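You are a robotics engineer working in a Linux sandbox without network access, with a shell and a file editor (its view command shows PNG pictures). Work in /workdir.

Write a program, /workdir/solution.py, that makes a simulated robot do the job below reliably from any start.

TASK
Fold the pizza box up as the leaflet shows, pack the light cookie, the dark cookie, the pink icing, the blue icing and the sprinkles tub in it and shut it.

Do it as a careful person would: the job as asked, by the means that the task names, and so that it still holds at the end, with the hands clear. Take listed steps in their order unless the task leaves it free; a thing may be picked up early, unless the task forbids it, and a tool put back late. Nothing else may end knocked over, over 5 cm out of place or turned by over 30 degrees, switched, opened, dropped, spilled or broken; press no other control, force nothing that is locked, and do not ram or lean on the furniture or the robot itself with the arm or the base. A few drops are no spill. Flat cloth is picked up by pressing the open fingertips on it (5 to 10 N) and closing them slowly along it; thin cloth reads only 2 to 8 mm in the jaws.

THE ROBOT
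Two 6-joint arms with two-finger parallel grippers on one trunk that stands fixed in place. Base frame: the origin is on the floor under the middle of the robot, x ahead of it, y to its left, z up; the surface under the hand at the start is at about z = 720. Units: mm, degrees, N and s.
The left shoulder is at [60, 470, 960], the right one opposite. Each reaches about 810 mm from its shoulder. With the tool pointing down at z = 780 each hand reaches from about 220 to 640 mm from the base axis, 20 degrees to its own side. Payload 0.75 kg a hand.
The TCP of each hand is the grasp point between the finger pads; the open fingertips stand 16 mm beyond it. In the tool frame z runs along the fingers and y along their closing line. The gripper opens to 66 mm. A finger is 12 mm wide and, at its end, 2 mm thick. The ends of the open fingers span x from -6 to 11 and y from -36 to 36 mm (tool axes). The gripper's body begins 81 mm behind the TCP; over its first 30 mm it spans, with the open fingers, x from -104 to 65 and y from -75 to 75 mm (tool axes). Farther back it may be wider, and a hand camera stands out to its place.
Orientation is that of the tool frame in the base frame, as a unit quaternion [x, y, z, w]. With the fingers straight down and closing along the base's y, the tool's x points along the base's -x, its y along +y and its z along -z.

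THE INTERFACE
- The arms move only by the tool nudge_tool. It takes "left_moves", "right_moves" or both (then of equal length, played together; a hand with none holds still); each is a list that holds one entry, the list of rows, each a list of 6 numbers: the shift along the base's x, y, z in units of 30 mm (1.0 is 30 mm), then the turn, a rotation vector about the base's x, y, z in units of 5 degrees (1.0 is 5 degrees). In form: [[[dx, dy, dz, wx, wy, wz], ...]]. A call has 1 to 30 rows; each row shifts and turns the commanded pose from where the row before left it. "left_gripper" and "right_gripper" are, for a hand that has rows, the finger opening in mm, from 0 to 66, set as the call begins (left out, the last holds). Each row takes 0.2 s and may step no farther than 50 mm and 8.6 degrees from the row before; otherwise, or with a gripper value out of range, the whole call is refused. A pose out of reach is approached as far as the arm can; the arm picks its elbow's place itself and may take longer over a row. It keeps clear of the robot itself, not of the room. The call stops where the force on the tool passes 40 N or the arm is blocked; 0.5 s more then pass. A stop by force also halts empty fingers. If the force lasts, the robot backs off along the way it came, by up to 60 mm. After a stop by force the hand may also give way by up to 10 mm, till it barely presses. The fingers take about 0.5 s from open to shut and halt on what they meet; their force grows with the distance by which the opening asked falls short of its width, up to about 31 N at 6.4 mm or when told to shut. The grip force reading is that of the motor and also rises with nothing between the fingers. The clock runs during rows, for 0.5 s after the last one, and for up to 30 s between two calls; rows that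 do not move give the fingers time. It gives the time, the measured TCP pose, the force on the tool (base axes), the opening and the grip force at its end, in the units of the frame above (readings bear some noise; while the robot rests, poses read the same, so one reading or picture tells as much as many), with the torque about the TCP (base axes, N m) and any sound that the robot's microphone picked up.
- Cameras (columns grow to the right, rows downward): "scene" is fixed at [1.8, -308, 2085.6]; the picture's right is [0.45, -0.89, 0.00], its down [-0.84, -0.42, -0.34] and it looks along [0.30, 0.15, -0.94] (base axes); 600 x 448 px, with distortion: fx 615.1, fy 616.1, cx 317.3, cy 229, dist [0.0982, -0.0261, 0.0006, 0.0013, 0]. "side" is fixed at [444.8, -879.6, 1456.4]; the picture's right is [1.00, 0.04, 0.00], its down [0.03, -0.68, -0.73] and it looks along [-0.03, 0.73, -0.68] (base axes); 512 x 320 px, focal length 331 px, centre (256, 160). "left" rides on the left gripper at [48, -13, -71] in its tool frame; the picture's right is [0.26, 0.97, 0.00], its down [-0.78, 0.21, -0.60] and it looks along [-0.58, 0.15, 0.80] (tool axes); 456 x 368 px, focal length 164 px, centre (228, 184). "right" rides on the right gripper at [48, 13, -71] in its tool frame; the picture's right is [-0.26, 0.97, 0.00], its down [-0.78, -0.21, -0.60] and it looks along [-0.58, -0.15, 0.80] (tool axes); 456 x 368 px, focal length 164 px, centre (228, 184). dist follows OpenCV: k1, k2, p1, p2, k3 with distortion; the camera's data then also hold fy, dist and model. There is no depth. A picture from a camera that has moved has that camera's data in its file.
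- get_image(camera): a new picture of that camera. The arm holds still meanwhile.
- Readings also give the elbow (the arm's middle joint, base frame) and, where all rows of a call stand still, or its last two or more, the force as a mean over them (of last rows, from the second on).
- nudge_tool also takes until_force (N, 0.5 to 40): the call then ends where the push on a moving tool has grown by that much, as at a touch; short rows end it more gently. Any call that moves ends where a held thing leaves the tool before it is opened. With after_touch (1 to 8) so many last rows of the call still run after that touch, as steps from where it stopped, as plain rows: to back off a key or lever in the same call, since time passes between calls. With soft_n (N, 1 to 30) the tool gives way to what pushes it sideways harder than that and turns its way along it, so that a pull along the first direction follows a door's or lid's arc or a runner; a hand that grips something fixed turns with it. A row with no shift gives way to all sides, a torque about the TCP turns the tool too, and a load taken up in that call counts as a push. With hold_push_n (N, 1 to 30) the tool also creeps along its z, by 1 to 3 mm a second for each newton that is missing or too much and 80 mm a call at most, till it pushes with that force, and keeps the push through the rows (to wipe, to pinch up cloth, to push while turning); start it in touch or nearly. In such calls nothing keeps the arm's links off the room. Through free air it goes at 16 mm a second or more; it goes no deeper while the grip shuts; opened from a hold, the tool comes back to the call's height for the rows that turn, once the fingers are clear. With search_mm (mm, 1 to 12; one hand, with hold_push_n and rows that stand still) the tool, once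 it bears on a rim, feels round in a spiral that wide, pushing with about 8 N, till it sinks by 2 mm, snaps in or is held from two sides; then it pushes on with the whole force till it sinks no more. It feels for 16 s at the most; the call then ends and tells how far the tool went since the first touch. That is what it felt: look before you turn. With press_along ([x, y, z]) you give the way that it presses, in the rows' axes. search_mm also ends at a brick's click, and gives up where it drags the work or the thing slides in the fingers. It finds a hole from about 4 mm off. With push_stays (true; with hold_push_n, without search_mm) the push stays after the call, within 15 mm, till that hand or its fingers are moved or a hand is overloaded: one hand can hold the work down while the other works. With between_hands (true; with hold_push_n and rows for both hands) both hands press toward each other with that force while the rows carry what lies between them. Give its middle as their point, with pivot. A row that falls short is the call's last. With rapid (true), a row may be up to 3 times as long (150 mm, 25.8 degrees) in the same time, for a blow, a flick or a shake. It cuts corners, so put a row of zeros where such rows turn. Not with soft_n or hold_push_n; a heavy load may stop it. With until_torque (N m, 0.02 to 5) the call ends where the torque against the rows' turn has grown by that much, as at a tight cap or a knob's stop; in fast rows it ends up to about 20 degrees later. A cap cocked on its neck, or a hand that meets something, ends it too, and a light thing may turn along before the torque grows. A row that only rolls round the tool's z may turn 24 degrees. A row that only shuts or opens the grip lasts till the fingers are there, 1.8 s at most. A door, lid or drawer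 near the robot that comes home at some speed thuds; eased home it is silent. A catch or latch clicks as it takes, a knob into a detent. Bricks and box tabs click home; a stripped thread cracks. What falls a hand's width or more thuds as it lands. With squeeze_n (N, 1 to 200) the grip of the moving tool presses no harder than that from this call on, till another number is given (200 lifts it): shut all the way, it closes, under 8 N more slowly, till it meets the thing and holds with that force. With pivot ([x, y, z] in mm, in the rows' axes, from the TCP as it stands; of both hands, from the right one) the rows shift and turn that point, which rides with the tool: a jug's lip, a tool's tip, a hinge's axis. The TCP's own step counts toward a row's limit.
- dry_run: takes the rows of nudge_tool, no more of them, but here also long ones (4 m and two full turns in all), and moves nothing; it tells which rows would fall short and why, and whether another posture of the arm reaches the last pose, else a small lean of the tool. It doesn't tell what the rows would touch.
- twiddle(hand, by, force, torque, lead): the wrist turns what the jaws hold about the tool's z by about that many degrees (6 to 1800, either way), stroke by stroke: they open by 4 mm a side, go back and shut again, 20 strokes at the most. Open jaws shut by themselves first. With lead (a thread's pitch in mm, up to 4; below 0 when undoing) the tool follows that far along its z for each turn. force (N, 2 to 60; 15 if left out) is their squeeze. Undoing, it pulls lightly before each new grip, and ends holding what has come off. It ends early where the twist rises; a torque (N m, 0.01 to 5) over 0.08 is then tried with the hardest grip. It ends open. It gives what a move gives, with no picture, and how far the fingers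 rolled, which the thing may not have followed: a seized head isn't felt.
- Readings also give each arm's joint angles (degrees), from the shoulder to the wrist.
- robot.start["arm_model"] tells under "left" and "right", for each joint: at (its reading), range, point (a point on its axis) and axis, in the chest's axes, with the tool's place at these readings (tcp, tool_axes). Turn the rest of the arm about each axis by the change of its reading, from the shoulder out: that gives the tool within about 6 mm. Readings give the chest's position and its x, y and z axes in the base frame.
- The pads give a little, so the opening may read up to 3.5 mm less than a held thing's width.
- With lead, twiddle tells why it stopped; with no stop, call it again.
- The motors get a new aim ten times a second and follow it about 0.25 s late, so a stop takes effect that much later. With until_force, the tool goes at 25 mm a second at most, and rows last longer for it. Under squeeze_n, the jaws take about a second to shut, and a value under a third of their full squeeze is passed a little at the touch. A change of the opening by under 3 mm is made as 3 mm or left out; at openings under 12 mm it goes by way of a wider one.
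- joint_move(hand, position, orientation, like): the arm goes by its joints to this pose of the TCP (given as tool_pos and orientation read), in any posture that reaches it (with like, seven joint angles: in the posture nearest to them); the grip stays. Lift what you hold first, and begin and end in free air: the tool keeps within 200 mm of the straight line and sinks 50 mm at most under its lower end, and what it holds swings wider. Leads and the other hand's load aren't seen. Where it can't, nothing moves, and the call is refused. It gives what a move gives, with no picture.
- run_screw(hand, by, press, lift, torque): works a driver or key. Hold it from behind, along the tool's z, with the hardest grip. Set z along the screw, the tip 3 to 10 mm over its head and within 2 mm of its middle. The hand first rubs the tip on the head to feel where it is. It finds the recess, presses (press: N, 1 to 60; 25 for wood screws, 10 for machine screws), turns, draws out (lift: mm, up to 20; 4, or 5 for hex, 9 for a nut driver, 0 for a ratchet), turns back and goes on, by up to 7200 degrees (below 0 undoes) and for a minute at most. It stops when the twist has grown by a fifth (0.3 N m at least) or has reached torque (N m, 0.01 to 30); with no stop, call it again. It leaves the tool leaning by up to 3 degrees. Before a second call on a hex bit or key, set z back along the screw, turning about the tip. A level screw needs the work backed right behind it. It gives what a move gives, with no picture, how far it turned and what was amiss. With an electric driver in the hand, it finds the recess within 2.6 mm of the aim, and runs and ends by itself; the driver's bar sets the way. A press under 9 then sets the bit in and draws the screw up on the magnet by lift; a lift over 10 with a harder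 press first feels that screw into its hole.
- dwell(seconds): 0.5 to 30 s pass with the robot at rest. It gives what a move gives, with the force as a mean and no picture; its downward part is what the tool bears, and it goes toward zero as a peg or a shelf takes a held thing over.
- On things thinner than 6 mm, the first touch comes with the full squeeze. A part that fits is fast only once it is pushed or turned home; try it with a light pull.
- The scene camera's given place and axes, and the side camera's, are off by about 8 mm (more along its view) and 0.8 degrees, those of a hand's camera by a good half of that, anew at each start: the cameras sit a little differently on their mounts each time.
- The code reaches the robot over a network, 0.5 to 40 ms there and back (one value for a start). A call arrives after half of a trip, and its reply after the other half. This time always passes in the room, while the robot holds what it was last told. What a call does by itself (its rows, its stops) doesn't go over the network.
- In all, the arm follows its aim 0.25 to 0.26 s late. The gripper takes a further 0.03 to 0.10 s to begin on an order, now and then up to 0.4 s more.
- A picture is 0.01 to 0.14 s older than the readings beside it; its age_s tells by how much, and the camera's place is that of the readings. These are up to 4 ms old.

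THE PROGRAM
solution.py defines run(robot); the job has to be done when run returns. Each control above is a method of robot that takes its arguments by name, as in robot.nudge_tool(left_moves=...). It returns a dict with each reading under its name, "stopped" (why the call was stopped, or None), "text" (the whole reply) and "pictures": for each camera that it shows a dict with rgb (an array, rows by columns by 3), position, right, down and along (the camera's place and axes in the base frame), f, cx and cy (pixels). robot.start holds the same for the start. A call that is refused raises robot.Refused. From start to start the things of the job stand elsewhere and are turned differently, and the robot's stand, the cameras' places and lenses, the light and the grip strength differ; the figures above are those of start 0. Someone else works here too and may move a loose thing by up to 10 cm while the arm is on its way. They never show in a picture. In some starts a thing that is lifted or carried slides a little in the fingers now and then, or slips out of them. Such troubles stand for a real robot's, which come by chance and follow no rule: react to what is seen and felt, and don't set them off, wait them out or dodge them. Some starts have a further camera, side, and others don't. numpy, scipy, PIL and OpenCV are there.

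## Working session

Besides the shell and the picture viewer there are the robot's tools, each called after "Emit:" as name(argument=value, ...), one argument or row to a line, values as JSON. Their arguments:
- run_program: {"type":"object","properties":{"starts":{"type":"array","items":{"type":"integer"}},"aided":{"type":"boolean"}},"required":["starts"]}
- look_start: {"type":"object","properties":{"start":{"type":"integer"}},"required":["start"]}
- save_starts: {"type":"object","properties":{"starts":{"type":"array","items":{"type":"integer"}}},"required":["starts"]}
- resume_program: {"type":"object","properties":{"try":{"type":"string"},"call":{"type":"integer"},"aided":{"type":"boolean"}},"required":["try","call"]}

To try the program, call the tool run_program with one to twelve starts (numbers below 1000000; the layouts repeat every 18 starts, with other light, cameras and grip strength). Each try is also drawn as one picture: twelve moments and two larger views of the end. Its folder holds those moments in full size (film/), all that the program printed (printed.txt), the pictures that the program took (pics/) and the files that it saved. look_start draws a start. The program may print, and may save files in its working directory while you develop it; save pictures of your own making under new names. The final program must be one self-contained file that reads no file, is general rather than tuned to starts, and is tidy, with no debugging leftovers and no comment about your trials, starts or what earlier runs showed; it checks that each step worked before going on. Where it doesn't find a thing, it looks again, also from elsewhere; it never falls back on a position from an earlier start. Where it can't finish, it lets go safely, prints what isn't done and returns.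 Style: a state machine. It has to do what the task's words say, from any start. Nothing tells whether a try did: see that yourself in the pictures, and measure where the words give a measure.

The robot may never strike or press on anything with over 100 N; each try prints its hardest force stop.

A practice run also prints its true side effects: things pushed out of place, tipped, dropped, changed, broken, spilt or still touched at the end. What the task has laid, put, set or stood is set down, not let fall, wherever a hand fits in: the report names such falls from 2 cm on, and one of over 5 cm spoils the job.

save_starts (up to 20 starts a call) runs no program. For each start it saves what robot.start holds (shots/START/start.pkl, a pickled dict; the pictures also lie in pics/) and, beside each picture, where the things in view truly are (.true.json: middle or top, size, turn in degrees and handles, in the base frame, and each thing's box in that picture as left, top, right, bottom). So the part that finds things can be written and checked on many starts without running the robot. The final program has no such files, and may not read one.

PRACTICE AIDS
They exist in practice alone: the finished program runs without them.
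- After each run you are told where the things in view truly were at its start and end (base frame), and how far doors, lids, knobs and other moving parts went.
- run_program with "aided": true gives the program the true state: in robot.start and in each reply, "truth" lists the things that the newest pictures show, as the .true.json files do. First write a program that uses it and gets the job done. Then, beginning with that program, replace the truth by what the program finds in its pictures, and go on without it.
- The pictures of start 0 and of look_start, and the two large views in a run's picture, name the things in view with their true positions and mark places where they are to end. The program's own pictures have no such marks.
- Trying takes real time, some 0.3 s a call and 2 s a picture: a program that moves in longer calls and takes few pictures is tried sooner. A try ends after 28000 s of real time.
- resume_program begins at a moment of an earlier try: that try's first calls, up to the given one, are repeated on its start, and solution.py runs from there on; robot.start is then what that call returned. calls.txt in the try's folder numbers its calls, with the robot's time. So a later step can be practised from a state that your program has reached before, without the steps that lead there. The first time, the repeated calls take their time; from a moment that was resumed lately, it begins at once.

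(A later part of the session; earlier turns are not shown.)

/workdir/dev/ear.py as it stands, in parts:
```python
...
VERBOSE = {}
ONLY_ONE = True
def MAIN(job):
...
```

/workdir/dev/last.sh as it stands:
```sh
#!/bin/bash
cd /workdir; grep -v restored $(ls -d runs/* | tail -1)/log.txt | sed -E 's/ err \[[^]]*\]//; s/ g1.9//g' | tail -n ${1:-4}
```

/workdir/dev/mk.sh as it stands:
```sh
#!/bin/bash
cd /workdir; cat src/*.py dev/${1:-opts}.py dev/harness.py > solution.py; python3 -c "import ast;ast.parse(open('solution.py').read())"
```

Emit:
resume_program(
  try="069_start1",
  call=281,
  aided=true,
)

```text
start 1: the program ran to its end; ended at 493 s after 34 calls; force stops 0; side effects: none; picture: runs/073_start1/film.png
truly, at the start (base frame, mm): pizza box middle [375.0, -152.0, 721.0], turned 146.0 degrees; light cookie middle [334.0, 212.0, 732.0], turned -92.0 degrees; pizza box inside top [374.0, -153.0, 723.0], turned 146.0 degrees; dark cookie middle [344.0, 136.0, 732.0], turned -72.0 degrees; pink icing middle [421.0, 209.0, 735.0], turned -92.0 degrees; blue icing middle [429.0, 133.0, 735.0], turned -92.0 degrees; sprinkles tub middle [503.0, 168.0, 735.0], turned -92.0 degrees; teal party tray middle [415.0, 171.0, 725.0], turned -92.0 degrees; pizza box right side middle [280.0, -86.0, 721.0], turned to 0.0 degrees (shut 90.0, open 0.0); pizza box right front ear middle [349.0, 15.0, 721.0], turned to 0.0 degrees (shut 90.0, open 0.0); pizza box right back ear middle [212.0, -186.0, 721.0], turned to 0.0 degrees (shut 90.0, open 0.0); pizza box front wall middle [444.0, -52.0, 721.0], turned to -0.0 degrees (shut 90.0, open 0.0); pizza box wall top middle [459.0, -29.0, 721.0], turned to -0.0 degrees (shut 90.0, open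 0.0); pizza box back wall middle [307.0, -251.0, 721.0], turned to -0.0 degrees (shut 90.0, open 0.0); pizza box inner wall middle [474.0, -7.0, 721.0], turned to -0.0 degrees (shut 90.0, open 0.0); pizza box left side middle [471.0, -217.0, 721.0], turned to -0.0 degrees (shut 90.0, open 0.0)
truly, at the end (base frame, mm): pizza box middle [374.0, -420.0, 722.0], turned 165.0 degrees; light cookie middle [334.0, 212.0, 732.0], turned -92.0 degrees; pizza box inside top [373.0, -421.0, 723.0], turned 165.0 degrees; dark cookie middle [344.0, 136.0, 732.0], turned -72.0 degrees; pink icing middle [421.0, 209.0, 735.0], turned -92.0 degrees; blue icing middle [429.0, 133.0, 735.0], turned -92.0 degrees; sprinkles tub middle [503.0, 168.0, 735.0], turned -92.0 degrees; pizza box right front ear middle [338.0, -306.0, 747.0], turned to 74.5 degrees (shut 90.0, open 0.0); pizza box front wall middle [405.0, -303.0, 722.0], turned to 0.5 degrees (shut 90.0, open 0.0); pizza box wall top middle [412.0, -277.0, 722.0], turned to 1.0 degrees (shut 90.0, open 0.0); pizza box right side middle [284.0, -396.0, 746.0], turned to 87.2 degrees (shut 90.0, open 0.0); pizza box inner wall middle [419.0, -251.0, 723.0], turned to 1.1 degrees (shut 90.0, open 0.0); pizza box left front ear middle [499.0, -327.0, 745.0], turned to -8.3 degrees (shut 90.0, open 0.0); pizza box left side middle [464.0, -444.0, 746.0], turned to 86.2 degrees (shut 90.0, open 0.0); pizza box right back ear middle [249.0, -510.0, 745.0], turned to -10.1 degrees (shut 90.0, open 0.0); pizza box back wall middle [343.0, -536.0, 722.0], turned to -0.1 degrees (shut 90.0, open 0.0)
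truly, parts that move: pizza box right side turns from 90 (shut) to 0 (open) degrees: 0 at the start, 0 to 89.5 on the way, 87.2 at the end; pizza box right front ear turns from 90 (shut) to 0 (open) degrees: 0 at the start, -10 to 131.6 on the way, 74.5 at the end; pizza box right back ear turns from 90 (shut) to 0 (open) degrees: 0 at the start, -10.1 to 0 on the way, -10.1 at the end; pizza box front wall turns from 90 (shut) to 0 (open) degrees: -0 at the start, -0 to 0.7 on the way, 0.5 at the end; pizza box wall top turns from 90 (shut) to 0 (open) degrees: -0 at the start, -0 to 1 on the way, 1 at the end; pizza box back wall turns from 90 (shut) to 0 (open) degrees: -0 at the start, -1.1 to 0.3 on the way, -0.1 at the end; pizza box inner wall turns from 90 (shut) to 0 (open) degrees: -0 at the start, -0 to 1.1 on the way, 1.1 at the end; pizza box left side turns from 90 (shut) to 0 (open) degrees: -0 at the start, -0 to 86.4 on the way, 86.2 at the end
```

```bash
cd /workdir; dev/last.sh 2; dev/earv.sh 'PUSH, LEAN, TILT, RADIUS = -5, ((0,15),(0,.03)), ((15,45),(0,.07)), 44'
```

```text
    7:e8 s89 f0 y-0 z27.7/28.0 F6 t1 | 12:e14 s90 f0 y-0 z24.7/26.0 F7 t0 | 35:e38 s89 f0 y-0 z24.7/24.7 F-5 t0 | 69:e68 s88 f0 y-0 z25.2/24.7 F-2 t0 | 102:e97 s89 f0 y-1 z24.9/25.2 F-8 t0 | 132:e126 s89 f1 y-1 z25.3/24.9 F-2 t1 | 154:e132 s88 f0 y-21 z24.8/25.3 F-8 t0 | 98:e75 s89 f0 y-22 z24.9/24.8 F8 t0
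493s#315 end ears cpu 2
```

Emit:
resume_program(
  try="069_start1",
  call=281,
  aided=true,
)

```text
start 1: the program ran to its end; ended at 492 s after 31 calls; force stops 0; side effects: none; picture: runs/074_start1/film.png
truly, at the start (base frame, mm): pizza box middle [375.0, -152.0, 721.0], turned 146.0 degrees; light cookie middle [334.0, 212.0, 732.0], turned -92.0 degrees; pizza box inside top [374.0, -153.0, 723.0], turned 146.0 degrees; dark cookie middle [344.0, 136.0, 732.0], turned -72.0 degrees; pink icing middle [421.0, 209.0, 735.0], turned -92.0 degrees; blue icing middle [429.0, 133.0, 735.0], turned -92.0 degrees; sprinkles tub middle [503.0, 168.0, 735.0], turned -92.0 degrees; teal party tray middle [415.0, 171.0, 725.0], turned -92.0 degrees; pizza box right side middle [280.0, -86.0, 721.0], turned to 0.0 degrees (shut 90.0, open 0.0); pizza box right front ear middle [349.0, 15.0, 721.0], turned to 0.0 degrees (shut 90.0, open 0.0); pizza box right back ear middle [212.0, -186.0, 721.0], turned to 0.0 degrees (shut 90.0, open 0.0); pizza box front wall middle [444.0, -52.0, 721.0], turned to -0.0 degrees (shut 90.0, open 0.0); pizza box wall top middle [459.0, -29.0, 721.0], turned to -0.0 degrees (shut 90.0, open 0.0); pizza box back wall middle [307.0, -251.0, 721.0], turned to -0.0 degrees (shut 90.0, open 0.0); pizza box inner wall middle [474.0, -7.0, 721.0], turned to -0.0 degrees (shut 90.0, open 0.0); pizza box left side middle [471.0, -217.0, 721.0], turned to -0.0 degrees (shut 90.0, open 0.0)
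truly, at the end (base frame, mm): pizza box middle [411.0, -389.0, 722.0], turned -175.0 degrees; light cookie middle [334.0, 212.0, 732.0], turned -92.0 degrees; pizza box inside top [411.0, -391.0, 723.0], turned -175.0 degrees; dark cookie middle [344.0, 136.0, 732.0], turned -72.0 degrees; pink icing middle [421.0, 209.0, 735.0], turned -92.0 degrees; blue icing middle [429.0, 133.0, 735.0], turned -92.0 degrees; sprinkles tub middle [503.0, 168.0, 735.0], turned -92.0 degrees; pizza box right front ear middle [339.0, -302.0, 747.0], turned to 90.2 degrees (shut 90.0, open 0.0); pizza box front wall middle [399.0, -269.0, 722.0], turned to 0.2 degrees (shut 90.0, open 0.0); pizza box right side middle [318.0, -398.0, 746.0], turned to 87.2 degrees (shut 90.0, open 0.0); pizza box wall top middle [397.0, -242.0, 722.0], turned to 1.0 degrees (shut 90.0, open 0.0); pizza box inner wall middle [394.0, -215.0, 723.0], turned to 1.1 degrees (shut 90.0, open 0.0); pizza box left front ear middle [496.0, -258.0, 745.0], turned to -8.3 degrees (shut 90.0, open 0.0); pizza box left side middle [503.0, -380.0, 746.0], turned to 86.3 degrees (shut 90.0, open 0.0); pizza box right back ear middle [325.0, -518.0, 745.0], turned to -10.1 degrees (shut 90.0, open 0.0); pizza box back wall middle [422.0, -509.0, 722.0], turned to -0.1 degrees (shut 90.0, open 0.0)
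truly, parts that move: pizza box right side turns from 90 (shut) to 0 (open) degrees: 0 at the start, 0 to 92.2 on the way, 87.2 at the end; pizza box right front ear turns from 90 (shut) to 0 (open) degrees: 0 at the start, -9.9 to 151.8 on the way, 90.2 at the end; pizza box right back ear turns from 90 (shut) to 0 (open) degrees: 0 at the start, -10.1 to 0 on the way, -10.1 at the end; pizza box front wall turns from 90 (shut) to 0 (open) degrees: -0 at the start, -0 to 0.6 on the way, 0.2 at the end; pizza box wall top turns from 90 (shut) to 0 (open) degrees: -0 at the start, -0 to 1 on the way, 1 at the end; pizza box back wall turns from 90 (shut) to 0 (open) degrees: -0 at the start, -0.7 to 2.7 on the way, -0.1 at the end; pizza box inner wall turns from 90 (shut) to 0 (open) degrees: -0 at the start, -0 to 1.1 on the way, 1.1 at the end; pizza box left side turns from 90 (shut) to 0 (open) degrees: -0 at the start, -0 to 86.4 on the way, 86.3 at the end
```

```bash
cd /workdir; dev/last.sh 2
```

```text
    8:e8 s90 f1 y-0 z26.7/28.0 F6 t0 | 40:e37 s89 f1 y-1 z30.9/31.0 F6 t1 | 69:e67 s90 f1 y-1 z31.0/31.0 F4 t2 | 100:e98 s92 f1 y-1 z30.9/31.0 F-7 t2 | 128:e127 s92 f1 y-1 z30.8/31.0 F-9 t3 | 151:e152 s92 f1 y-1 z31.8/31.0 F-5 t3 | 97:e95 s90 f1 y-1 z30.9/31.0 F4 t2
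492s#312 end ears cpu 2
```

```bash
cd /workdir; sed -i 's/^ONLY_ONE = True/ONLY_ONE = False/' dev/ear.py; dev/earv.sh 'PUSH, LEAN, TILT, RADIUS = -5, ((0,15,60),(0,.03,.05)), ((15,45),(0,.08)), 44'
```

```text
(no output)
```

Emit:
resume_program(
  try="069_start1",
  call=281,
  aided=true,
)

```text
start 1: the program ran to its end; ended at 608 s after 150 calls; force stops 0; side effects: none; picture: runs/075_start1/film.png
truly, at the start (base frame, mm): pizza box middle [375.0, -152.0, 721.0], turned 146.0 degrees; light cookie middle [334.0, 212.0, 732.0], turned -92.0 degrees; pizza box inside top [374.0, -153.0, 723.0], turned 146.0 degrees; dark cookie middle [344.0, 136.0, 732.0], turned -72.0 degrees; pink icing middle [421.0, 209.0, 735.0], turned -92.0 degrees; blue icing middle [429.0, 133.0, 735.0], turned -92.0 degrees; sprinkles tub middle [503.0, 168.0, 735.0], turned -92.0 degrees; teal party tray middle [415.0, 171.0, 725.0], turned -92.0 degrees; pizza box right side middle [280.0, -86.0, 721.0], turned to 0.0 degrees (shut 90.0, open 0.0); pizza box right front ear middle [349.0, 15.0, 721.0], turned to 0.0 degrees (shut 90.0, open 0.0); pizza box right back ear middle [212.0, -186.0, 721.0], turned to 0.0 degrees (shut 90.0, open 0.0); pizza box front wall middle [444.0, -52.0, 721.0], turned to -0.0 degrees (shut 90.0, open 0.0); pizza box wall top middle [459.0, -29.0, 721.0], turned to -0.0 degrees (shut 90.0, open 0.0); pizza box back wall middle [307.0, -251.0, 721.0], turned to -0.0 degrees (shut 90.0, open 0.0); pizza box inner wall middle [474.0, -7.0, 721.0], turned to -0.0 degrees (shut 90.0, open 0.0); pizza box left side middle [471.0, -217.0, 721.0], turned to -0.0 degrees (shut 90.0, open 0.0)
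truly, at the end (base frame, mm): pizza box middle [414.0, -383.0, 722.0], turned -174.0 degrees; light cookie middle [334.0, 212.0, 732.0], turned -92.0 degrees; pizza box inside top [414.0, -385.0, 723.0], turned -174.0 degrees; dark cookie middle [344.0, 136.0, 732.0], turned -72.0 degrees; pink icing middle [421.0, 209.0, 735.0], turned -92.0 degrees; blue icing middle [429.0, 133.0, 735.0], turned -92.0 degrees; sprinkles tub middle [503.0, 168.0, 735.0], turned -92.0 degrees; pizza box lid flap middle [451.0, -729.0, 722.0], turned to 0.1 degrees (shut 90.0, open 0.0); pizza box lid middle [440.0, -618.0, 721.0], turned to 0.1 degrees (shut 90.0, open 0.0); pizza box right lid wing middle [335.0, -633.0, 722.0], turned to 0.2 degrees (shut 90.0, open 0.0); pizza box left lid wing middle [545.0, -610.0, 722.0], turned to 0.1 degrees (shut 90.0, open 0.0); pizza box right back ear middle [359.0, -483.0, 747.0], turned to 89.6 degrees (shut 90.0, open 0.0); pizza box back wall middle [427.0, -503.0, 722.0], turned to -0.1 degrees (shut 90.0, open 0.0); pizza box left back ear middle [490.0, -469.0, 747.0], turned to 90.4 degrees (shut 90.0, open 0.0); teal party tray middle [415.0, 171.0, 725.0], turned -92.0 degrees; pizza box right side middle [322.0, -393.0, 746.0], turned to 87.3 degrees (shut 90.0, open 0.0)
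truly, parts that move: pizza box right side turns from 90 (shut) to 0 (open) degrees: 0 at the start, 0 to 92.3 on the way, 87.3 at the end; pizza box right front ear turns from 90 (shut) to 0 (open) degrees: 0 at the start, -10.1 to 151.9 on the way, 90.1 at the end; pizza box right back ear turns from 90 (shut) to 0 (open) degrees: 0 at the start, -10.1 to 151.1 on the way, 89.6 at the end; pizza box front wall turns from 90 (shut) to 0 (open) degrees: -0 at the start, -0 to 2.5 on the way, 0.9 at the end; pizza box wall top turns from 90 (shut) to 0 (open) degrees: -0 at the start, -0 to 1 on the way, 0.9 at the end; pizza box back wall turns from 90 (shut) to 0 (open) degrees: -0 at the start, -2.2 to 3.1 on the way, -0.1 at the end; pizza box inner wall turns from 90 (shut) to 0 (open) degrees: -0 at the start, -0 to 1.1 on the way, 1 at the end; pizza box left side turns from 90 (shut) to 0 (open) degrees: -0 at the start, -0 to 91.9 on the way, 86.8 at the end
```

```bash
cd /workdir; dev/last.sh 22 | sed -E 's/ F-?[0-9]+//g; s/\/[0-9.]+//g'
```

```text
   moved [2 0 0]
462s#283 fold_ear 1 -1
    8:e8 s90 f1 y-0 z27.0 t1 | 39:e38 s90 f1 y-0 z30.0 t1 | 70:e67 s91 f1 y-1 z30.2 t2 | 100:e97 s92 f1 y-1 z31.7 t2 | 129:e128 s92 f1 y-1 z31.4 g2.2 t3 | 151:e152 s91 f1 y-1 z31.0 t3 | 96:e95 s89 f1 y-1 z30.6 g2.2 t1
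   moved [ 1 -2 -1] sN=87(+0) eNf=90(-0)
498s#320 fold_ear -1 -1
    9:e10 s89 f0 y0 z28.1 t1 | 38:e40 s89 f0 y-0 z32.8 t2 | 69:e70 s90 f0 y-0 z31.7 t2 | 100:e99 s91 f0 y0 z32.6 t3 | 129:e129 s92 f0 y0 z32.5 t3 | 154:e152 s90 f0 y0 z32.5 t3 | 96:e97 s89 f0 y0 z31.9 t2
   moved [4 2 0] sF=87(+0) eFf=90(+0)
536s#357 fold_ear 1 1
    9:e8 s90 f-1 y2 z27.4 t0 | 41:e37 s89 f-2 y2 z31.6 t1 | 70:e66 s90 f-2 y2 z30.7 t1 | 100:e97 s92 f-2 y2 z31.0 t2 | 129:e127 s92 f-2 y2 z31.6 t3 | 152:e151 s91 f-2 y2 z31.2 t2 | 97:e95 s89 f-1 y2 z30.8 g2.2 t1
   moved [-1  3  2] sN=87(-0) eNb=90(+2)
572s#394 fold_ear -1 1
    10:e9 s89 f-1 y-0 z27.5 t0 | 38:e38 s89 f-2 y-0 z32.5 t2 | 70:e68 s90 f-2 y-0 z31.7 t2 | 100:e98 s91 f-2 y-1 z31.5 t2 | 130:e128 s92 f-2 y-0 z30.6 t2 | 154:e151 s91 f-2 y-1 z30.3 t2 | 96:e96 s88 f-2 y-1 z31.8 t2
   moved [ 4  1 -1] sF=87(-0) eFb=90(+2)
608s#431 end done cpu 9
```

Emit:
resume_program(
  try="069_start7",
  call=297,
  aided=true,
)

```text
start 7: the program ran to its end; ended at 649 s after 150 calls; force stops 0; side effects: none; picture: runs/076_start7/film.png
truly, at the start (base frame, mm): pizza box middle [494.0, -320.0, 721.0], turned -154.0 degrees; light cookie middle [333.0, 93.0, 732.0], turned -90.0 degrees; pizza box inside top [495.0, -322.0, 723.0], turned -154.0 degrees; dark cookie middle [345.0, 17.0, 732.0], turned -70.0 degrees; pink icing middle [420.0, 93.0, 735.0], turned -90.0 degrees; blue icing middle [430.0, 17.0, 735.0], turned -90.0 degrees; sprinkles tub middle [503.0, 55.0, 735.0], turned -90.0 degrees; teal party tray middle [415.0, 55.0, 725.0], turned -90.0 degrees; pizza box right front ear middle [337.0, -260.0, 721.0], turned to -0.0 degrees (shut 90.0, open 0.0); pizza box front wall middle [442.0,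 -212.0, 721.0], turned to -0.0 degrees (shut 90.0, open 0.0); pizza box right side middle [390.0, -371.0, 721.0], turned to 0.0 degrees (shut 90.0, open 0.0); pizza box wall top middle [430.0, -187.0, 721.0], turned to -0.0 degrees (shut 90.0, open 0.0); pizza box inner wall middle [418.0, -163.0, 721.0], turned to 0.0 degrees (shut 90.0, open 0.0); pizza box left front ear middle [545.0, -160.0, 721.0], turned to -0.0 degrees (shut 90.0, open 0.0); pizza box right back ear middle [442.0, -479.0, 721.0], turned to 0.0 degrees (shut 90.0, open 0.0); pizza box left side middle [598.0, -270.0, 721.0], turned to 0.0 degrees (shut 90.0, open 0.0)
truly, at the end (base frame, mm): pizza box middle [430.0, -379.0, 722.0], turned -170.0 degrees; light cookie middle [333.0, 93.0, 732.0], turned -90.0 degrees; pizza box inside top [430.0, -381.0, 723.0], turned -170.0 degrees; dark cookie middle [345.0, 17.0, 732.0], turned -70.0 degrees; pink icing middle [420.0, 93.0, 735.0], turned -90.0 degrees; blue icing middle [430.0, 17.0, 735.0], turned -90.0 degrees; sprinkles tub middle [503.0, 55.0, 735.0], turned -90.0 degrees; pizza box right lid wing middle [369.0, -634.0, 722.0], turned to 0.9 degrees (shut 90.0, open 0.0); pizza box lid middle [472.0, -612.0, 722.0], turned to -0.1 degrees (shut 90.0, open 0.0); pizza box lid flap middle [492.0, -721.0, 722.0], turned to 0.3 degrees (shut 90.0, open 0.0); pizza box right back ear middle [381.0, -483.0, 747.0], turned to 89.8 degrees (shut 90.0, open 0.0); pizza box back wall middle [452.0, -498.0, 722.0], turned to 0.1 degrees (shut 90.0, open 0.0); pizza box left lid wing middle [577.0, -596.0, 722.0], turned to 0.2 degrees (shut 90.0, open 0.0); pizza box left back ear middle [511.0, -460.0, 747.0], turned to 89.1 degrees (shut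 90.0, open 0.0); pizza box right side middle [338.0, -396.0, 746.0], turned to 86.0 degrees (shut 90.0, open 0.0); pizza box left side middle [521.0, -363.0, 746.0], turned to 86.7 degrees (shut 90.0, open 0.0)
truly, parts that move: pizza box right front ear turns from 90 (shut) to 0 (open) degrees: -0 at the start, -18.4 to 151.9 on the way, 90 at the end; pizza box front wall turns from 90 (shut) to 0 (open) degrees: -0 at the start, -5 to 3.5 on the way, 0.8 at the end; pizza box right side turns from 90 (shut) to 0 (open) degrees: 0 at the start, 0 to 144.3 on the way, 86 at the end; pizza box wall top turns from 90 (shut) to 0 (open) degrees: -0 at the start, -0 to 2.3 on the way, 0.8 at the end; pizza box inner wall turns from 90 (shut) to 0 (open) degrees: 0 at the start, 0 to 1.8 on the way, 1 at the end; pizza box left front ear turns from 90 (shut) to 0 (open) degrees: -0 at the start, -20.3 to 146.9 on the way, 87 at the end; pizza box right back ear turns from 90 (shut) to 0 (open) degrees: 0 at the start, -18.7 to 151.4 on the way, 89.8 at the end; pizza box left side turns from 90 (shut) to 0 (open) degrees: 0 at the start, 0 to 145 on the way, 86.7 at the end
```

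```bash
cd /workdir; dev/last.sh 22 | sed -E 's/ F-?[0-9]+//g; s/\/[0-9.]+//g'
```

```text
   moved [ 2  2 -1]
495s#299 fold_ear 1 -1
    13:e8 s89 f1 y-1 z28.6 t1 | 41:e38 s89 f1 y-1 z30.3 g2.1 t2 | 70:e67 s90 f1 y-2 z30.4 g2.1 t2 | 100:e98 s91 f1 y-1 z31.7 g2.1 t3 | 129:e128 s92 f1 y-1 z30.8 g2.1 t3 | 151:e151 s91 f1 y-1 z31.3 t3 | 97:e95 s89 f1 y-2 z30.8 g2.1 t2
   moved [ 2 -4 -2] sN=86(+1) eNf=90(-0)
533s#336 fold_ear -1 -1
    9:e9 s90 f0 y1 z28.4 t1 | 37:e38 s89 f0 y1 z33.2 g2.1 t2 | 69:e68 s90 f0 y1 z31.3 g2.1 t2 | 99:e98 s91 f0 y1 z31.5 t3 | 129:e128 s92 f0 y1 z32.1 t3 | 156:e146 s91 f0 y5 z31.7 t3 | 95:e91 s90 f0 y6 z34.6 t3
   moved [12 -7  6] sF=86(-1) eFf=87(-0)
572s#373 fold_ear 1 1
    11:e8 s89 f-1 y1 z27.8 t1 | 42:e37 s89 f-2 y2 z31.5 g2.1 t2 | 71:e66 s90 f-2 y2 z30.7 g2.1 t2 | 100:e98 s92 f-2 y1 z30.4 g2.1 t2 | 128:e127 s92 f-2 y2 z31.1 g2.1 t3 | 152:e151 s91 f-2 y2 z31.4 g2.1 t3 | 97:e94 s89 f-2 y2 z30.8 g2.1 t2
   moved [-2  2  2] sN=86(+1) eNb=90(+1)
611s#410 fold_ear -1 1
    10:e9 s90 f-1 y-1 z26.4 t1 | 39:e38 s89 f-2 y-1 z32.1 g2.1 t2 | 69:e68 s90 f-2 y-1 z31.5 g2.1 t2 | 100:e99 s91 f-2 y-1 z31.2 t3 | 129:e128 s92 f-2 y-1 z31.9 t3 | 157:e150 s91 f-2 y-3 z32.7 t4 | 97:e94 s90 f-2 y-4 z32.1 g2.1 t2
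   moved [ 5  5 -3] sF=87(+0) eFb=89(+3)
649s#447 end done cpu 9
```

```bash
cd /workdir && wc -l src/*.py && cat src/f_folding.py
```

```text
   77 src/a_geometry.py
  241 src/b_arm.py
  181 src/c_card.py
  291 src/d_vision.py
   54 src/d_with_things.py
  153 src/e_bench.py
  408 src/f_folding.py
  277 src/g_packing.py
  169 src/h_states.py
 1851 total
# ---------------------------------------------------------------------------------------- folding
# A crease keeps about two thirds of an angle at which it has been held, so each is bent well past its aim.

SET_TIME = 8
HALF_UP = 43        # from this angle on, a side wall can be taken by its faces
FLIPS = (1, -1)
LOCKED = {'front': 90, 'ridge': 84, 'inner': 96, ('ear', NEAR, FRONT): 90, ('ear', FAR, FRONT): 90}
SPRUNG = [{'front': 52, 'ridge': 45, 'inner': 65, ('ear', NEAR, FRONT): 88, ('ear', FAR, FRONT): 88},
          {'front': 52, 'ridge': 57, 'inner': 25}]


def styles(*tilts):
    return [(tilt, flip) for tilt in tilts for flip in FLIPS]


def kept(angle):
    """Where a crease comes to rest after it was held at this angle."""
    return .645 * (angle - 12)


class Folder(Bench):
    """The right hand's work on the card. Each action starts from what was last seen."""

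    def __init__(self, robot):
        super().__init__(robot)
        self.firm, self.tabs, self.level = set(), 0, False

    def moved(self, pose, place, share=1):
        """Where a pose that is fixed to the card goes as the card is carried to a place (x, y, yaw)."""
        shift = share * (place - self.box.values[:3])
        R = turn(shift[2] * Z)
        return self.box.middle + shift * (1, 1, 0) + R @ (pose[0] - self.box.middle), R @ pose[1]

    def carry(self, place):
        shift = place - self.box.values[:3]
        count = int(max(np.hypot(*shift[:2]) / 15, abs(shift[2]) / 3)) + 2
        self.right.follow([self.moved(self.right.aim, place, (k + 1) / count) for k in range(count)])
        self.box = self.box.placed(*place)

    def move_blank(self, place):
        """Slides the flat blank under the open fingertips, by the end that is farther from where it belongs."""
        def plan(y, heading, lean):
            pose = self.box.at(0, y, 2), turn(heading * Z) @ turn(lean * Y) @ DOWN
            return [shifted(pose, 50 * Z), pose, self.moved(pose, place, .5), shifted(self.moved(pose, place), 50 * Z)]

        arm, goal = self.right, self.box.placed(*place)
        ends = sorted((y for y in (-80, 0, 120, 240) if self.box.at(0, y, 0)[0] > 290),
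                      key=lambda y: -np.linalg.norm(goal.at(0, y, 0) - self.box.at(0, y, 0)))
        _, (above, on, *_) = arm.easiest(plan, [(y, heading, lean) for y in ends[:1] or [-120]
                                                for lean in (0, -20) for heading in (0, 45, -45)])
        self.approach(arm, above, 66)
        arm.line(on, step=15)
        arm.bear([on], -15 * Z)
        self.carry(place)
        arm.shift(50 * Z, push=0 * Z)

    def move_box(self, place):
        """Slides the box by a side wall."""
        def plan(along, lean, side, *style):
            crease = self.box.crease(('side', side), along)
            pose = crease.hand(crease.at(1, 20), lean, *style)
            return [drawn_back(pose, 60), pose, drawn_back(self.moved(pose, place), 60), self.moved(pose, place)]

        arm = self.right
        walls = [side for side in (FAR, NEAR) if self.box['side', side] > 70]
        grips = [(along, lean, side, *style) for along, lean in ((0, 0), (-55, 0), (0, 14), (-55, 14))
                 for style in styles(0, 15, -15) for side in walls]
        _, (above, grip, out, _) = arm.easiest(plan, grips, lambda poses: min(map(self.body_room, poses[:2])) > 0, enough=8)
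        self.approach(arm, above, 30)
        arm.line(grip)
        self.take_card()
        self.carry(place)
        arm.grip(30)
        arm.line(out)

    def move_card(self, place):
        with suppress(Unreachable):
            return self.move_box(place)
        if self.box['front'] > 80:
            raise Unreachable('the right hand finds no wall to slide the box by')
        self.move_blank(place)

    def take_card(self):
        """Shuts the right hand on the faces of the card."""
        self.right.grip(0, rows=3)
        if not 1 < self.right.gap < 7:
            raise Trouble('the fingers missed the card')

    def pinch_ear(self, crease, style, angle):
        """Grips an ear across its width: the push is eased until one fingertip slides over the card and catches its edge."""
        arm, cos = self.right, cos_sin(angle)[0]
        widest = 43 * cos + angle / 10

        def pose(up, lean):
            return crease.hand(crease.at(23.5 * cos, up), lean, *style)

        arm.line(pose(7, -2), push=0 * Z)
        arm.settle()
        arm.line(pose(0, -2), push=-6 * Z)
        arm.grip(42 * cos - 8, rows=2, squeeze=12)
        for push in np.arange(4.5, -4, -1.5):
            if arm.gap > widest:
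                arm.follow([arm.aim] * 3, push=-push * Z)
        if not (39.5 * cos if angle < 30 else 1) < arm.gap < widest + 3:
            raise Trouble('the fingers missed the ear')
        arm.line(pose(-1.5, 0), push=-7 * Z)
        arm.grip(0, rows=3, squeeze=200 if angle < 30 else 12)

    def lift_side(self, side):
        """Levers a side wall half-way up by its front ear, stroke by stroke."""
        arm, crease, angle = self.right, self.box.crease(('side', side), -118), max(self.box['side', side], 0)

        def plan(*style):
            stroke = [crease.hand(crease.at(23, -1, lean), lean, *style) for lean in range(1, 47, 3)]
            return [crease.hand(crease.at(22, 55), -2, *style), drawn_back(stroke[-1], 25)] + stroke

        style, (above, off, *stroke) = arm.easiest(plan, styles(10, -10))
        self.approach(arm, above, 60)
        self.expect({('side', side): 48, ('ear', side, FRONT): 0}, {('side', side): 75}, {('side', side): 22})
        while angle < HALF_UP:
            self.pinch_ear(crease, style, angle)
            arm.follow(stroke, push=-2 * Z)
            arm.hold(SET_TIME)
            angle = kept(46 + np.degrees(np.arccos(min(arm.gap / 41.6, 1))) * (angle > 5))
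            arm.grip(47)
            arm.line(off, push=0 * Z)
            arm.line(above, gap=60)

    def stand_side(self, side):
        """Takes a side wall by its middle and bends it inward: low down at first; once it stands, by its top and hard."""
        arm, crease, angle = self.right, self.box.crease(('side', side)), self.box['side', side]
        stands = angle > 65
        radius, top, push, gap = (34, 56, 9, 30) if stands else (21, 42, 3, 60)
        tip = crease.at(radius, 0, angle) if stands else crease.at(max(12, WALL * cos_sin(angle)[0] - 22), 14)
        aside = ((tip - crease.at(0, radius, -12)) @ crease.out) * crease.out

        def plan(*style):
            around = crease.hand(tip, -12, *style)
            return [shifted(around, 55 * Z), around] + [crease.hand(crease.at(0, radius, lean) + aside, lean, *style)
                                                        for lean in np.linspace(-12, top, 14)]

        _, (above, around, *bend) = arm.easiest(plan, styles(0, 12, -12, 22, -22))
        self.approach(arm, above, gap)
        self.expect(*({('side', side): rest, ('ear', side, FRONT): ears, ('ear', side, BACK): ears}
                      for rest, ears in (((87, -10), (83, 0)) if stands else ((75, 0), (angle, 0)))))
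        arm.line(around)
        arm.grip(30)
        arm.line(shifted(bend[0], 5 * Z * (not stands)), gap=0)
        self.take_card()
        arm.follow(bend[1:], push=-push * Z)
        arm.hold(SET_TIME + 2)
        if stands:
            self.firm.add(side)
        arm.follow(bend[:1:-1], push=0 * Z)
        arm.grip(30, rows=3)
        arm.shift(60 * Z)

    def fold_ear(self, side, end):
        """Turns an ear in; once it is over the flat card, the hand presses down so that the box stays put."""
        arm, name = self.right, ('ear', side, end)
        crease = Crease(self.box.at(side * HALF_WIDTH, end * 93.3, 26), end * self.box.axes[:, 1], -side * self.box.axes[:, 0])
        start, top = self.box[name], 153

        def plan(flip, first=start, last=top):
            return [(crease.at(44, 0, angle),
                     tool_axes(flip * crease.ray(angle + 90), -Z + np.interp(angle, (0, 15, 60, 90), (0, .03, .03, 0)) * crease.ray(angle)))
                    for angle in np.linspace(first, last, int(abs(last - first) / 6) + 2)]

        (flip,), bend = arm.easiest(plan, [(1,), (-1,)])
        self.approach(arm, shifted(bend[0], 55 * Z), 30)
        arm.line(bend[0])
        self.take_card()
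        self.expect({('side', side): self.box['side', side], name: kept(top)})
        free = sum(np.linspace(start, top, len(bend)) < 14)
        arm.follow([shifted(pose, 2 * Z) for pose in bend[:free]])
        sunk = arm.bear(bend[free:], -12 * Z)
        arm.hold(SET_TIME)
        arm.follow([shifted(pose, sunk) for pose in plan(flip, top, kept(top) + 6)])
        arm.grip(30)
        arm.shift(60 * Z, push=0 * Z)

    def tip_over(self, end):
        """Starts the front or back crease by tipping the box over it, held by an ear."""
        arm, name = self.right, 'back' if end == BACK else 'front'

        def plan(side, *style):
            crease = self.box.crease(name, side * 60)
            return [crease.hand(crease.at(-3.2, 19, lean), lean, *style) for lean in np.linspace(0, -50, 14)]

        arm_styles = [(side, *style) for side in (NEAR, FAR) for style in styles(0, 12, -12)]
        _, poses = arm.easiest(plan, arm_styles)
        self.approach(arm, shifted(poses[0], 60 * Z), 30)
        arm.line(poses[0])
        self.take_card()
        self.expect({name: 20 if end == BACK else 25})
        arm.press(-9 * Z)
        arm.follow(poses)
        arm.hold(SET_TIME)
        arm.follow(poses[::-1])
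        arm.grip(20)
        arm.shift(70 * Z, push=0 * Z)

    def raise_front(self):
        """Slides the fingers along the half-raised front flap and stands it up."""
        arm, crease = self.right, self.box.crease('front')

        def plan(*style):
            grip = crease.hand(crease.at(29, 19), -55, *style)
            outside = shifted(grip, 75 * (crease.ray(self.box['front'] + 2) - (grip[1][:, 2] @ crease.axis) * crease.axis))
            bend = [crease.hand(crease.at(0, 33, lean), lean, *style) for lean in np.linspace(-55, 0, 14)]
            return [drawn_back(bend[4], 80), outside, grip] + bend

        _, (away, outside, grip, *bend) = arm.easiest(plan, styles(0, 12, -12, 22, -22, 30, -30))
        self.approach(arm, outside, 40)
        arm.line(grip)
        self.take_card()
        self.expect({'front': 51})
        arm.follow(bend, push=-3 * Z)
        arm.hold(SET_TIME)
        arm.follow(bend[:3:-1], push=0 * Z)
        arm.grip(20)
        arm.line(away)

    def inner_wall(self, front, ridge, inner, out, off=0):
        """A point of the inner front wall with the creases at these angles, and off its outer face."""
        crease = self.box.with_angles({'front': front, 'ridge': ridge}).crease('inner')
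        return crease.at(out, -off, inner)

    def roll_front(self):
        """Bends the front flap's upper half over into the box."""
        arm, crease, start = self.right, self.box.crease('front'), self.box['front']

        def bent(fold, lean, gap, tilt, flip):
            tip, R = crease.hand(self.inner_wall(90, fold / 2, fold / 2, 32, 1.5) - 15 * crease.out, lean, tilt, flip)
            return tip - flip * R[:, 1] * gap / 2, R

        def plan(*style):
            poses = [crease.hand(self.inner_wall(start + (90 - start) * k, 32.5 * k, 32.5 * k, 32) - 15 * k * crease.out,
                                 start - 90 + (155 - start) * k, *style) for k in np.linspace(0, 1, 28)]
            return [drawn_back(poses[0], 45)] + poses

        style, (outside, *bend) = arm.easiest(plan, styles(0, 12, -12, 22, -22, 30, -30))
        self.approach(arm, outside, 34)
        arm.line(bend[0])
        self.take_card()
        self.expect({'front': 52, 'ridge': 58, 'inner': 18})
        arm.follow(bend[1:7], push=-9 * Z)
        arm.follow(bend[7:])
        for fold, lean, gap in ((75, 60, 10), (88, 55, 17), (100, 48, 24), (112, 40, 30), (125, 30, 30), (138, 22, 30),
                                (150, 15, 30)):
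            arm.line(bent(fold, lean, gap, *style), swing=3, push=-6 * Z, gap=gap)
        arm.hold(SET_TIME)
        arm.follow([bent(fold, 15, 30, *style) for fold in np.linspace(150, 90, 7)], push=0 * Z)
        arm.shift(50 * Z)

    def astride(self, angles, out, lean, gap, tilt, flip):
        """The pose with one fingertip on the inner front wall and the other outside the box."""
        tip, R = self.box.crease('front').hand(self.inner_wall(*angles, out, HALF_THICKNESS), lean, tilt, flip)
        return tip + flip * R[:, 1] * gap / 2, R

    def lock_front(self):
        """Stands the front wall up by its rolled top and squeezes the inner wall down against it."""
        arm, crease = self.right, self.box.crease('front')
        start = vec(self.box['front'], self.box['ridge'], self.box['inner'])

        def plan(*style):
            return [self.astride(start + (vec(90, 95, 15) - start) * k, 41 - 3 * k, 15 * k - 20, 64, *style)
                    for k in np.linspace(0, 1, 16)]

        style, poses = arm.easiest(plan, styles(0, 12, -12))
        self.approach(arm, shifted(poses[0], 45 * Z + 8 * crease.out), 64)
        self.expect(*SPRUNG)
        arm.line(poses[0])
        arm.follow(poses[1:6], push=-5 * Z)
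        arm.follow(poses[6:])
        arm.clicks, held_up = 0, 0.
        for inner in (20, 29, 38, 46, 54, 62, 70, 78, 78, 78, 78):
            gap = (crease.origin - self.inner_wall(90, 92, inner, 38, HALF_THICKNESS)) @ crease.out + HALF_THICKNESS
            pose = self.astride((90, 92, inner), 38, 0, gap, *style)
            with suppress(Slipped):
                arm.line(shifted(pose, held_up * Z), push=-4 * Z, gap=gap)
            held_up = max(0, arm.pose[0][2] - pose[0][2] - 5)
            if inner == 78 and not held_up:
                break
        self.rock_tabs()

    def seat_tabs(self):
        """Takes the front wall again when it stands with only one tab home."""
        arm, crease = self.right, self.box.crease('front')
        _, (above, around) = arm.easiest(lambda *style: [crease.hand(crease.at(-3.3, z), 0, *style) for z in (75, 13)],
                                         styles(0, 12, -12))
        self.approach(arm, above, 44)
        self.expect(LOCKED, *SPRUNG)
        arm.line(around)
        arm.clicks = 0
        self.rock_tabs()

    def work_down(self, tip, R):
        """Squeezes and rocks an inner wall that an ear holds up until it gives, then slides down along it."""
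        arm, crease = self.right, self.box.crease('front')
        for lean in (0, 6, 12, 16, 8, 16, 8, 16, 8, 16):
            with suppress(Slipped):
                arm.line((tip, turn(lean * crease.axis) @ R), swing=3, push=-10 * Z, gap=0)
            if arm.gap < 11:
                break
        if 5 < arm.gap < 11:
            arm.line((tip, R), push=0 * Z)
            arm.grip(14)
            arm.line((crease.at(-3.3, 11), R), step=6)

    def rock_tabs(self):
        """Shuts the fingers on the doubled front wall and rocks it until both tabs have clicked."""
        arm, crease = self.right, self.box.crease('front')

        def middle():
            return arm.pose[0] + ((crease.origin - arm.pose[0]) @ crease.out - 3.3) * crease.out

        R = arm.pose[1]
        if arm.pose[0][2] > TABLE + 28:
            self.work_down(middle(), R)
        tip = middle()
        for rise in (1, 3, 5, 8):
            with suppress(Slipped):
                arm.line((tip + rise * Z, R), push=0 * Z, gap=0)
            arm.grip(0)
            if arm.gap < 11:
                break
        tip = arm.pose[0]
        for lean in (3, 6, 9, 12, 15, 6, -4, 6, 12, 18):
            if self.tabs + arm.clicks < 2 and arm.gap > 5:
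                arm.line((tip, turn(lean * crease.axis) @ R), swing=3, push=-5 * Z)
        self.tabs += arm.clicks
        if self.tabs:
            self.expect(LOCKED, *SPRUNG * (self.tabs < 2))
        arm.grip(40)
        arm.line((tip + 55 * Z, R), push=0 * Z)

    def level_ridge(self):
        """Presses the front wall's ridge down level."""
        arm, crease = self.right, self.box.crease('front')
        _, (above, on) = arm.easiest(lambda *style: [crease.hand(crease.at(-3, z), 0, *style) for z in (85, 50)], styles(0))
        self.approach(arm, above, 0)
        arm.line(on, step=12)
        arm.press(-16 * Z)
        arm.line(above, push=0 * Z)
        self.box, self.level = self.box.with_angles(LOCKED), True
        self.expect({})

    def fold_wing(self, side):
        """Lifts the lid by the front end of a wing and twists that wing over, while the left hand holds the box."""
        arm, name, slope = self.right, ('wing', side), self.box.slope
        start, top, level, steep = self.box[name], 160, max(slope, 27), 55

        def pose(slope, angle, slant, flip, back=0):
            box = self.box.sloped(slope)
            crease, along = box.crease(name, 292), box.crease('flap').out
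            cos, sin = cos_sin(slant)
            return (crease.at(32, 0, angle) + back * along,
                    tool_axes(flip * crease.ray(angle + 90), -cos * along - sin * crease.ray(angle)))

        def plan(*style):
            lifted = pose(level, start, *style)
            return ([pose(level, kept(top), *style, 60), (pose(slope, start, *style, 55)[0], lifted[1]),
                     (pose(slope, start, *style)[0], lifted[1]), lifted]
                    + [pose(angle, start, *style) for angle in np.linspace(level, steep, 7)]
                    + [pose(steep, angle, *style) for angle in np.linspace(start, top, 25)])

        style, (away, outside, around, lifted, *bend) = arm.easiest(plan, styles(30, 34, 38))
        self.pin()
        self.approach(arm, outside, 34)
        arm.line(around)
        arm.line(lifted if start < 45 else around, gap=8)
        self.take_card()
        self.expect({'back': 17, 'lid': -2, 'flap': -10, name: 90}, {'back': 27})
        arm.follow(bend[:7], push=-4 * self.box.sloped(steep).crease('flap').out)
        arm.follow(bend[7:])
        arm.hold(SET_TIME + 2)
        arm.follow([pose(steep + (level - steep) * k, top + (kept(top) - top) * k, *style) for k in np.linspace(0, 1, 12)], push=0 * Z)
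        arm.grip(30)
        arm.line(away)
        self.unpin()

    def fold_flap(self):
        """Bends the lid's flap only so far that it stays springy, for its spring holds the lid shut."""
        arm, top = self.right, 118
        first = vec(self.box['back'], self.box['lid'], max(self.box['flap'], 0) + 4)
        bent, last = vec(min(self.box.slope, 20) - 4, 0, top), vec(*first[:2], kept(top))

        def pose(angles, flip):
            crease = self.box.with_angles(dict(zip(('back', 'lid'), angles))).crease('flap')
            return crease.hand(crease.at(24, 0, angles[2]), angles[2] - 90, 0, flip)

        def plan(flip):
            bend = [pose(angles, flip) for angles in np.linspace(first, bent, 20)]
            return [drawn_back(pose(last, flip), 60), drawn_back(bend[0], 50)] + bend

        (flip,), (away, outside, *bend) = arm.easiest(plan, [(1,), (-1,)])
        self.pin()
        self.approach(arm, outside, 50)
        arm.line(bend[0])
        self.take_card()
        self.expect({'back': first[0], 'lid': first[1], 'flap': 68})
        arm.follow(bend[1:])
        arm.hold(SET_TIME + 2)
        arm.follow([pose(angles, flip) for angles in np.linspace(bent, last, 14)])
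        arm.grip(36)
        arm.line(away)
        self.unpin()
```

```bash
cd /workdir && cat dev/earv.sh dev/earv.py; cat dev/mk.sh; cat dev/opts.py; cat tmp/ed.py
```

```text
#!/bin/bash
# usage: earv.sh 'PUSH, LEAN, TILT, RADIUS = ...'
cd /workdir; (cat dev/ear.py; echo "$1"; cat <<'EOF'
def fold_ear(self, side, end):
    arm, name = self.right, ('ear', side, end)
    crease = Crease(self.box.at(side * HALF_WIDTH, end * 93.3, 26), end * self.box.axes[:, 1], -side * self.box.axes[:, 0])
    start, top = min(self.box[name], -8) if self.box[name] < 15 else self.box[name], 153
    def plan(flip, first=start, last=top):
        return [(crease.at(RADIUS, 0, angle),
                 tool_axes(flip * crease.ray(angle + 90), -Z + np.interp(angle, *LEAN) * crease.ray(angle) + np.interp(angle, *TILT) * crease.out))
                for angle in np.linspace(first, last, int(abs(last - first) / 6) + 2)]
    (flip,), bend = arm.easiest(plan, [(1,), (-1,)])
    self.approach(arm, shifted(bend[0], 55 * Z), 30)
    arm.line(bend[0])
    self.take_card()
    self.expect({('side', side): self.box['side', side], name: kept(top)})
    free = sum(np.linspace(start, top, len(bend)) < 14)
    arm.follow([shifted(pose, 2 * Z) for pose in bend[:free]])
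    if PUSH > 0: sunk = arm.bear(bend[free:], -PUSH * Z)
    else:
        sunk = -PUSH * Z
        for k in range(free, len(bend), 5): arm.follow([shifted(p, sunk) for p in bend[k:k + 5]])
    arm.hold(SET_TIME)
    arm.follow([shifted(pose, sunk) for pose in plan(flip, top, kept(top) + 6)])
    arm.grip(30)
    arm.shift(60 * Z, push=0 * Z)
Folder.fold_ear = fold_ear
EOF
) > dev/earv.py; dev/mk.sh earv


USE_TRUTH, EXTRA, STOP_AT = False, False, 'front_wall'
LOUD = 'lift_side stand_side fold_ear'.split()
VERBOSE = {}
ONLY_ONE = False
def MAIN(job):
    follow, fold = Arm.follow, Job.fold_ear
    S = {}
    def split(s, poses, push=None, gap=None):
        follow(s, poses, push, gap)
        if not S.get('on') or not 1 < s.gap < 7: return
        F = s.reading['right_ft_force']
        Dev.fresh = {}; job.robot.get_image(camera='right'); T = dict(Dev.fresh); job.robot.get_image(camera='scene'); t = gauged(true_values())
        B = S['box']; side, end = S['ear']; p = (s.pose[0] - B.at(side * 91.5, end * 93.3, 0)) @ B.axes
        a = np.degrees(np.arctan2(-side * p[0], end * p[1]))
        S['out'].append(f"{a:.0f}:e{t[Box.index(('ear', side, end))]:.0f} s{t[Box.index(('side', side))]:.0f} f{t[Box.index('front' if end < 0 else 'back')]:.0f} y{t[2] - B.yaw:.0f} z{s.pose[0][2] - TABLE:.1f}/{s.aim[0][2] - TABLE:.1f} F{F[2]:.0f} g{s.gap} t{Dev.fresh['pizza box'].get('tilt')}")
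    def ear(job, side, end):
        S.update(on=True, n=0, box=job.box, ear=(side, end), out=[])
        try: fold(job, side, end)
        finally: S['on'] = False; print('   ', ' | '.join(S['out']))
        if ONLY_ONE: raise SystemExit
    Arm.follow, Job.fold_ear = split, ear
    job.stale = job.state != 'survey'
    try: job.run()
    except SystemExit: pass
PUSH, LEAN, TILT, RADIUS = -5, ((0,15,60),(0,.03,.05)), ((15,45),(0,.08)), 44
def fold_ear(self, side, end):
    arm, name = self.right, ('ear', side, end)
    crease = Crease(self.box.at(side * HALF_WIDTH, end * 93.3, 26), end * self.box.axes[:, 1], -side * self.box.axes[:, 0])
    start, top = min(self.box[name], -8) if self.box[name] < 15 else self.box[name], 153
    def plan(flip, first=start, last=top):
        return [(crease.at(RADIUS, 0, angle),
                 tool_axes(flip * crease.ray(angle + 90), -Z + np.interp(angle, *LEAN) * crease.ray(angle) + np.interp(angle, *TILT) * crease.out))
                for angle in np.linspace(first, last, int(abs(last - first) / 6) + 2)]
    (flip,), bend = arm.easiest(plan, [(1,), (-1,)])
    self.approach(arm, shifted(bend[0], 55 * Z), 30)
    arm.line(bend[0])
    self.take_card()
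    self.expect({('side', side): self.box['side', side], name: kept(top)})
    free = sum(np.linspace(start, top, len(bend)) < 14)
    arm.follow([shifted(pose, 2 * Z) for pose in bend[:free]])
    if PUSH > 0: sunk = arm.bear(bend[free:], -PUSH * Z)
    else:
        sunk = -PUSH * Z
        for k in range(free, len(bend), 5): arm.follow([shifted(p, sunk) for p in bend[k:k + 5]])
    arm.hold(SET_TIME)
    arm.follow([shifted(pose, sunk) for pose in plan(flip, top, kept(top) + 6)])
    arm.grip(30)
    arm.shift(60 * Z, push=0 * Z)
Folder.fold_ear = fold_ear
#!/bin/bash
cd /workdir; cat src/*.py dev/${1:-opts}.py dev/harness.py > solution.py; python3 -c "import ast;ast.parse(open('solution.py').read())"


USE_TRUTH, EXTRA, STOP_AT = False, False, None
LOUD = 'move_blank move_box lift_side stand_side fold_ear tip_over raise_front roll_front lock_front seat_tabs level_ridge fold_wing fold_flap transfer shut_lid press_lid'.split()
VERBOSE = {'shut_lid': ('scene', 'back', 'lid', 'flap', ('wing', NEAR), ('wing', FAR)), 'transfer': True, 'lift_side': True, 'stand_side': True,
           'lock_front': True, 'fold_wing': True}
def MAIN(job):
    job.run()
def sub(p,a,b,n=1):
    p='/workdir/'+p; s=open(p).read(); assert a in s,(p,a); open(p,'w').write(s.replace(a,b) if n==0 else s.replace(a,b,n))
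def between(p,a,b,new):
    p='/workdir/'+p; s=open(p).read(); i=s.index(a); j=s.index(b,i) if b else len(s); open(p,'w').write(s[:i]+new+s[j:])
```

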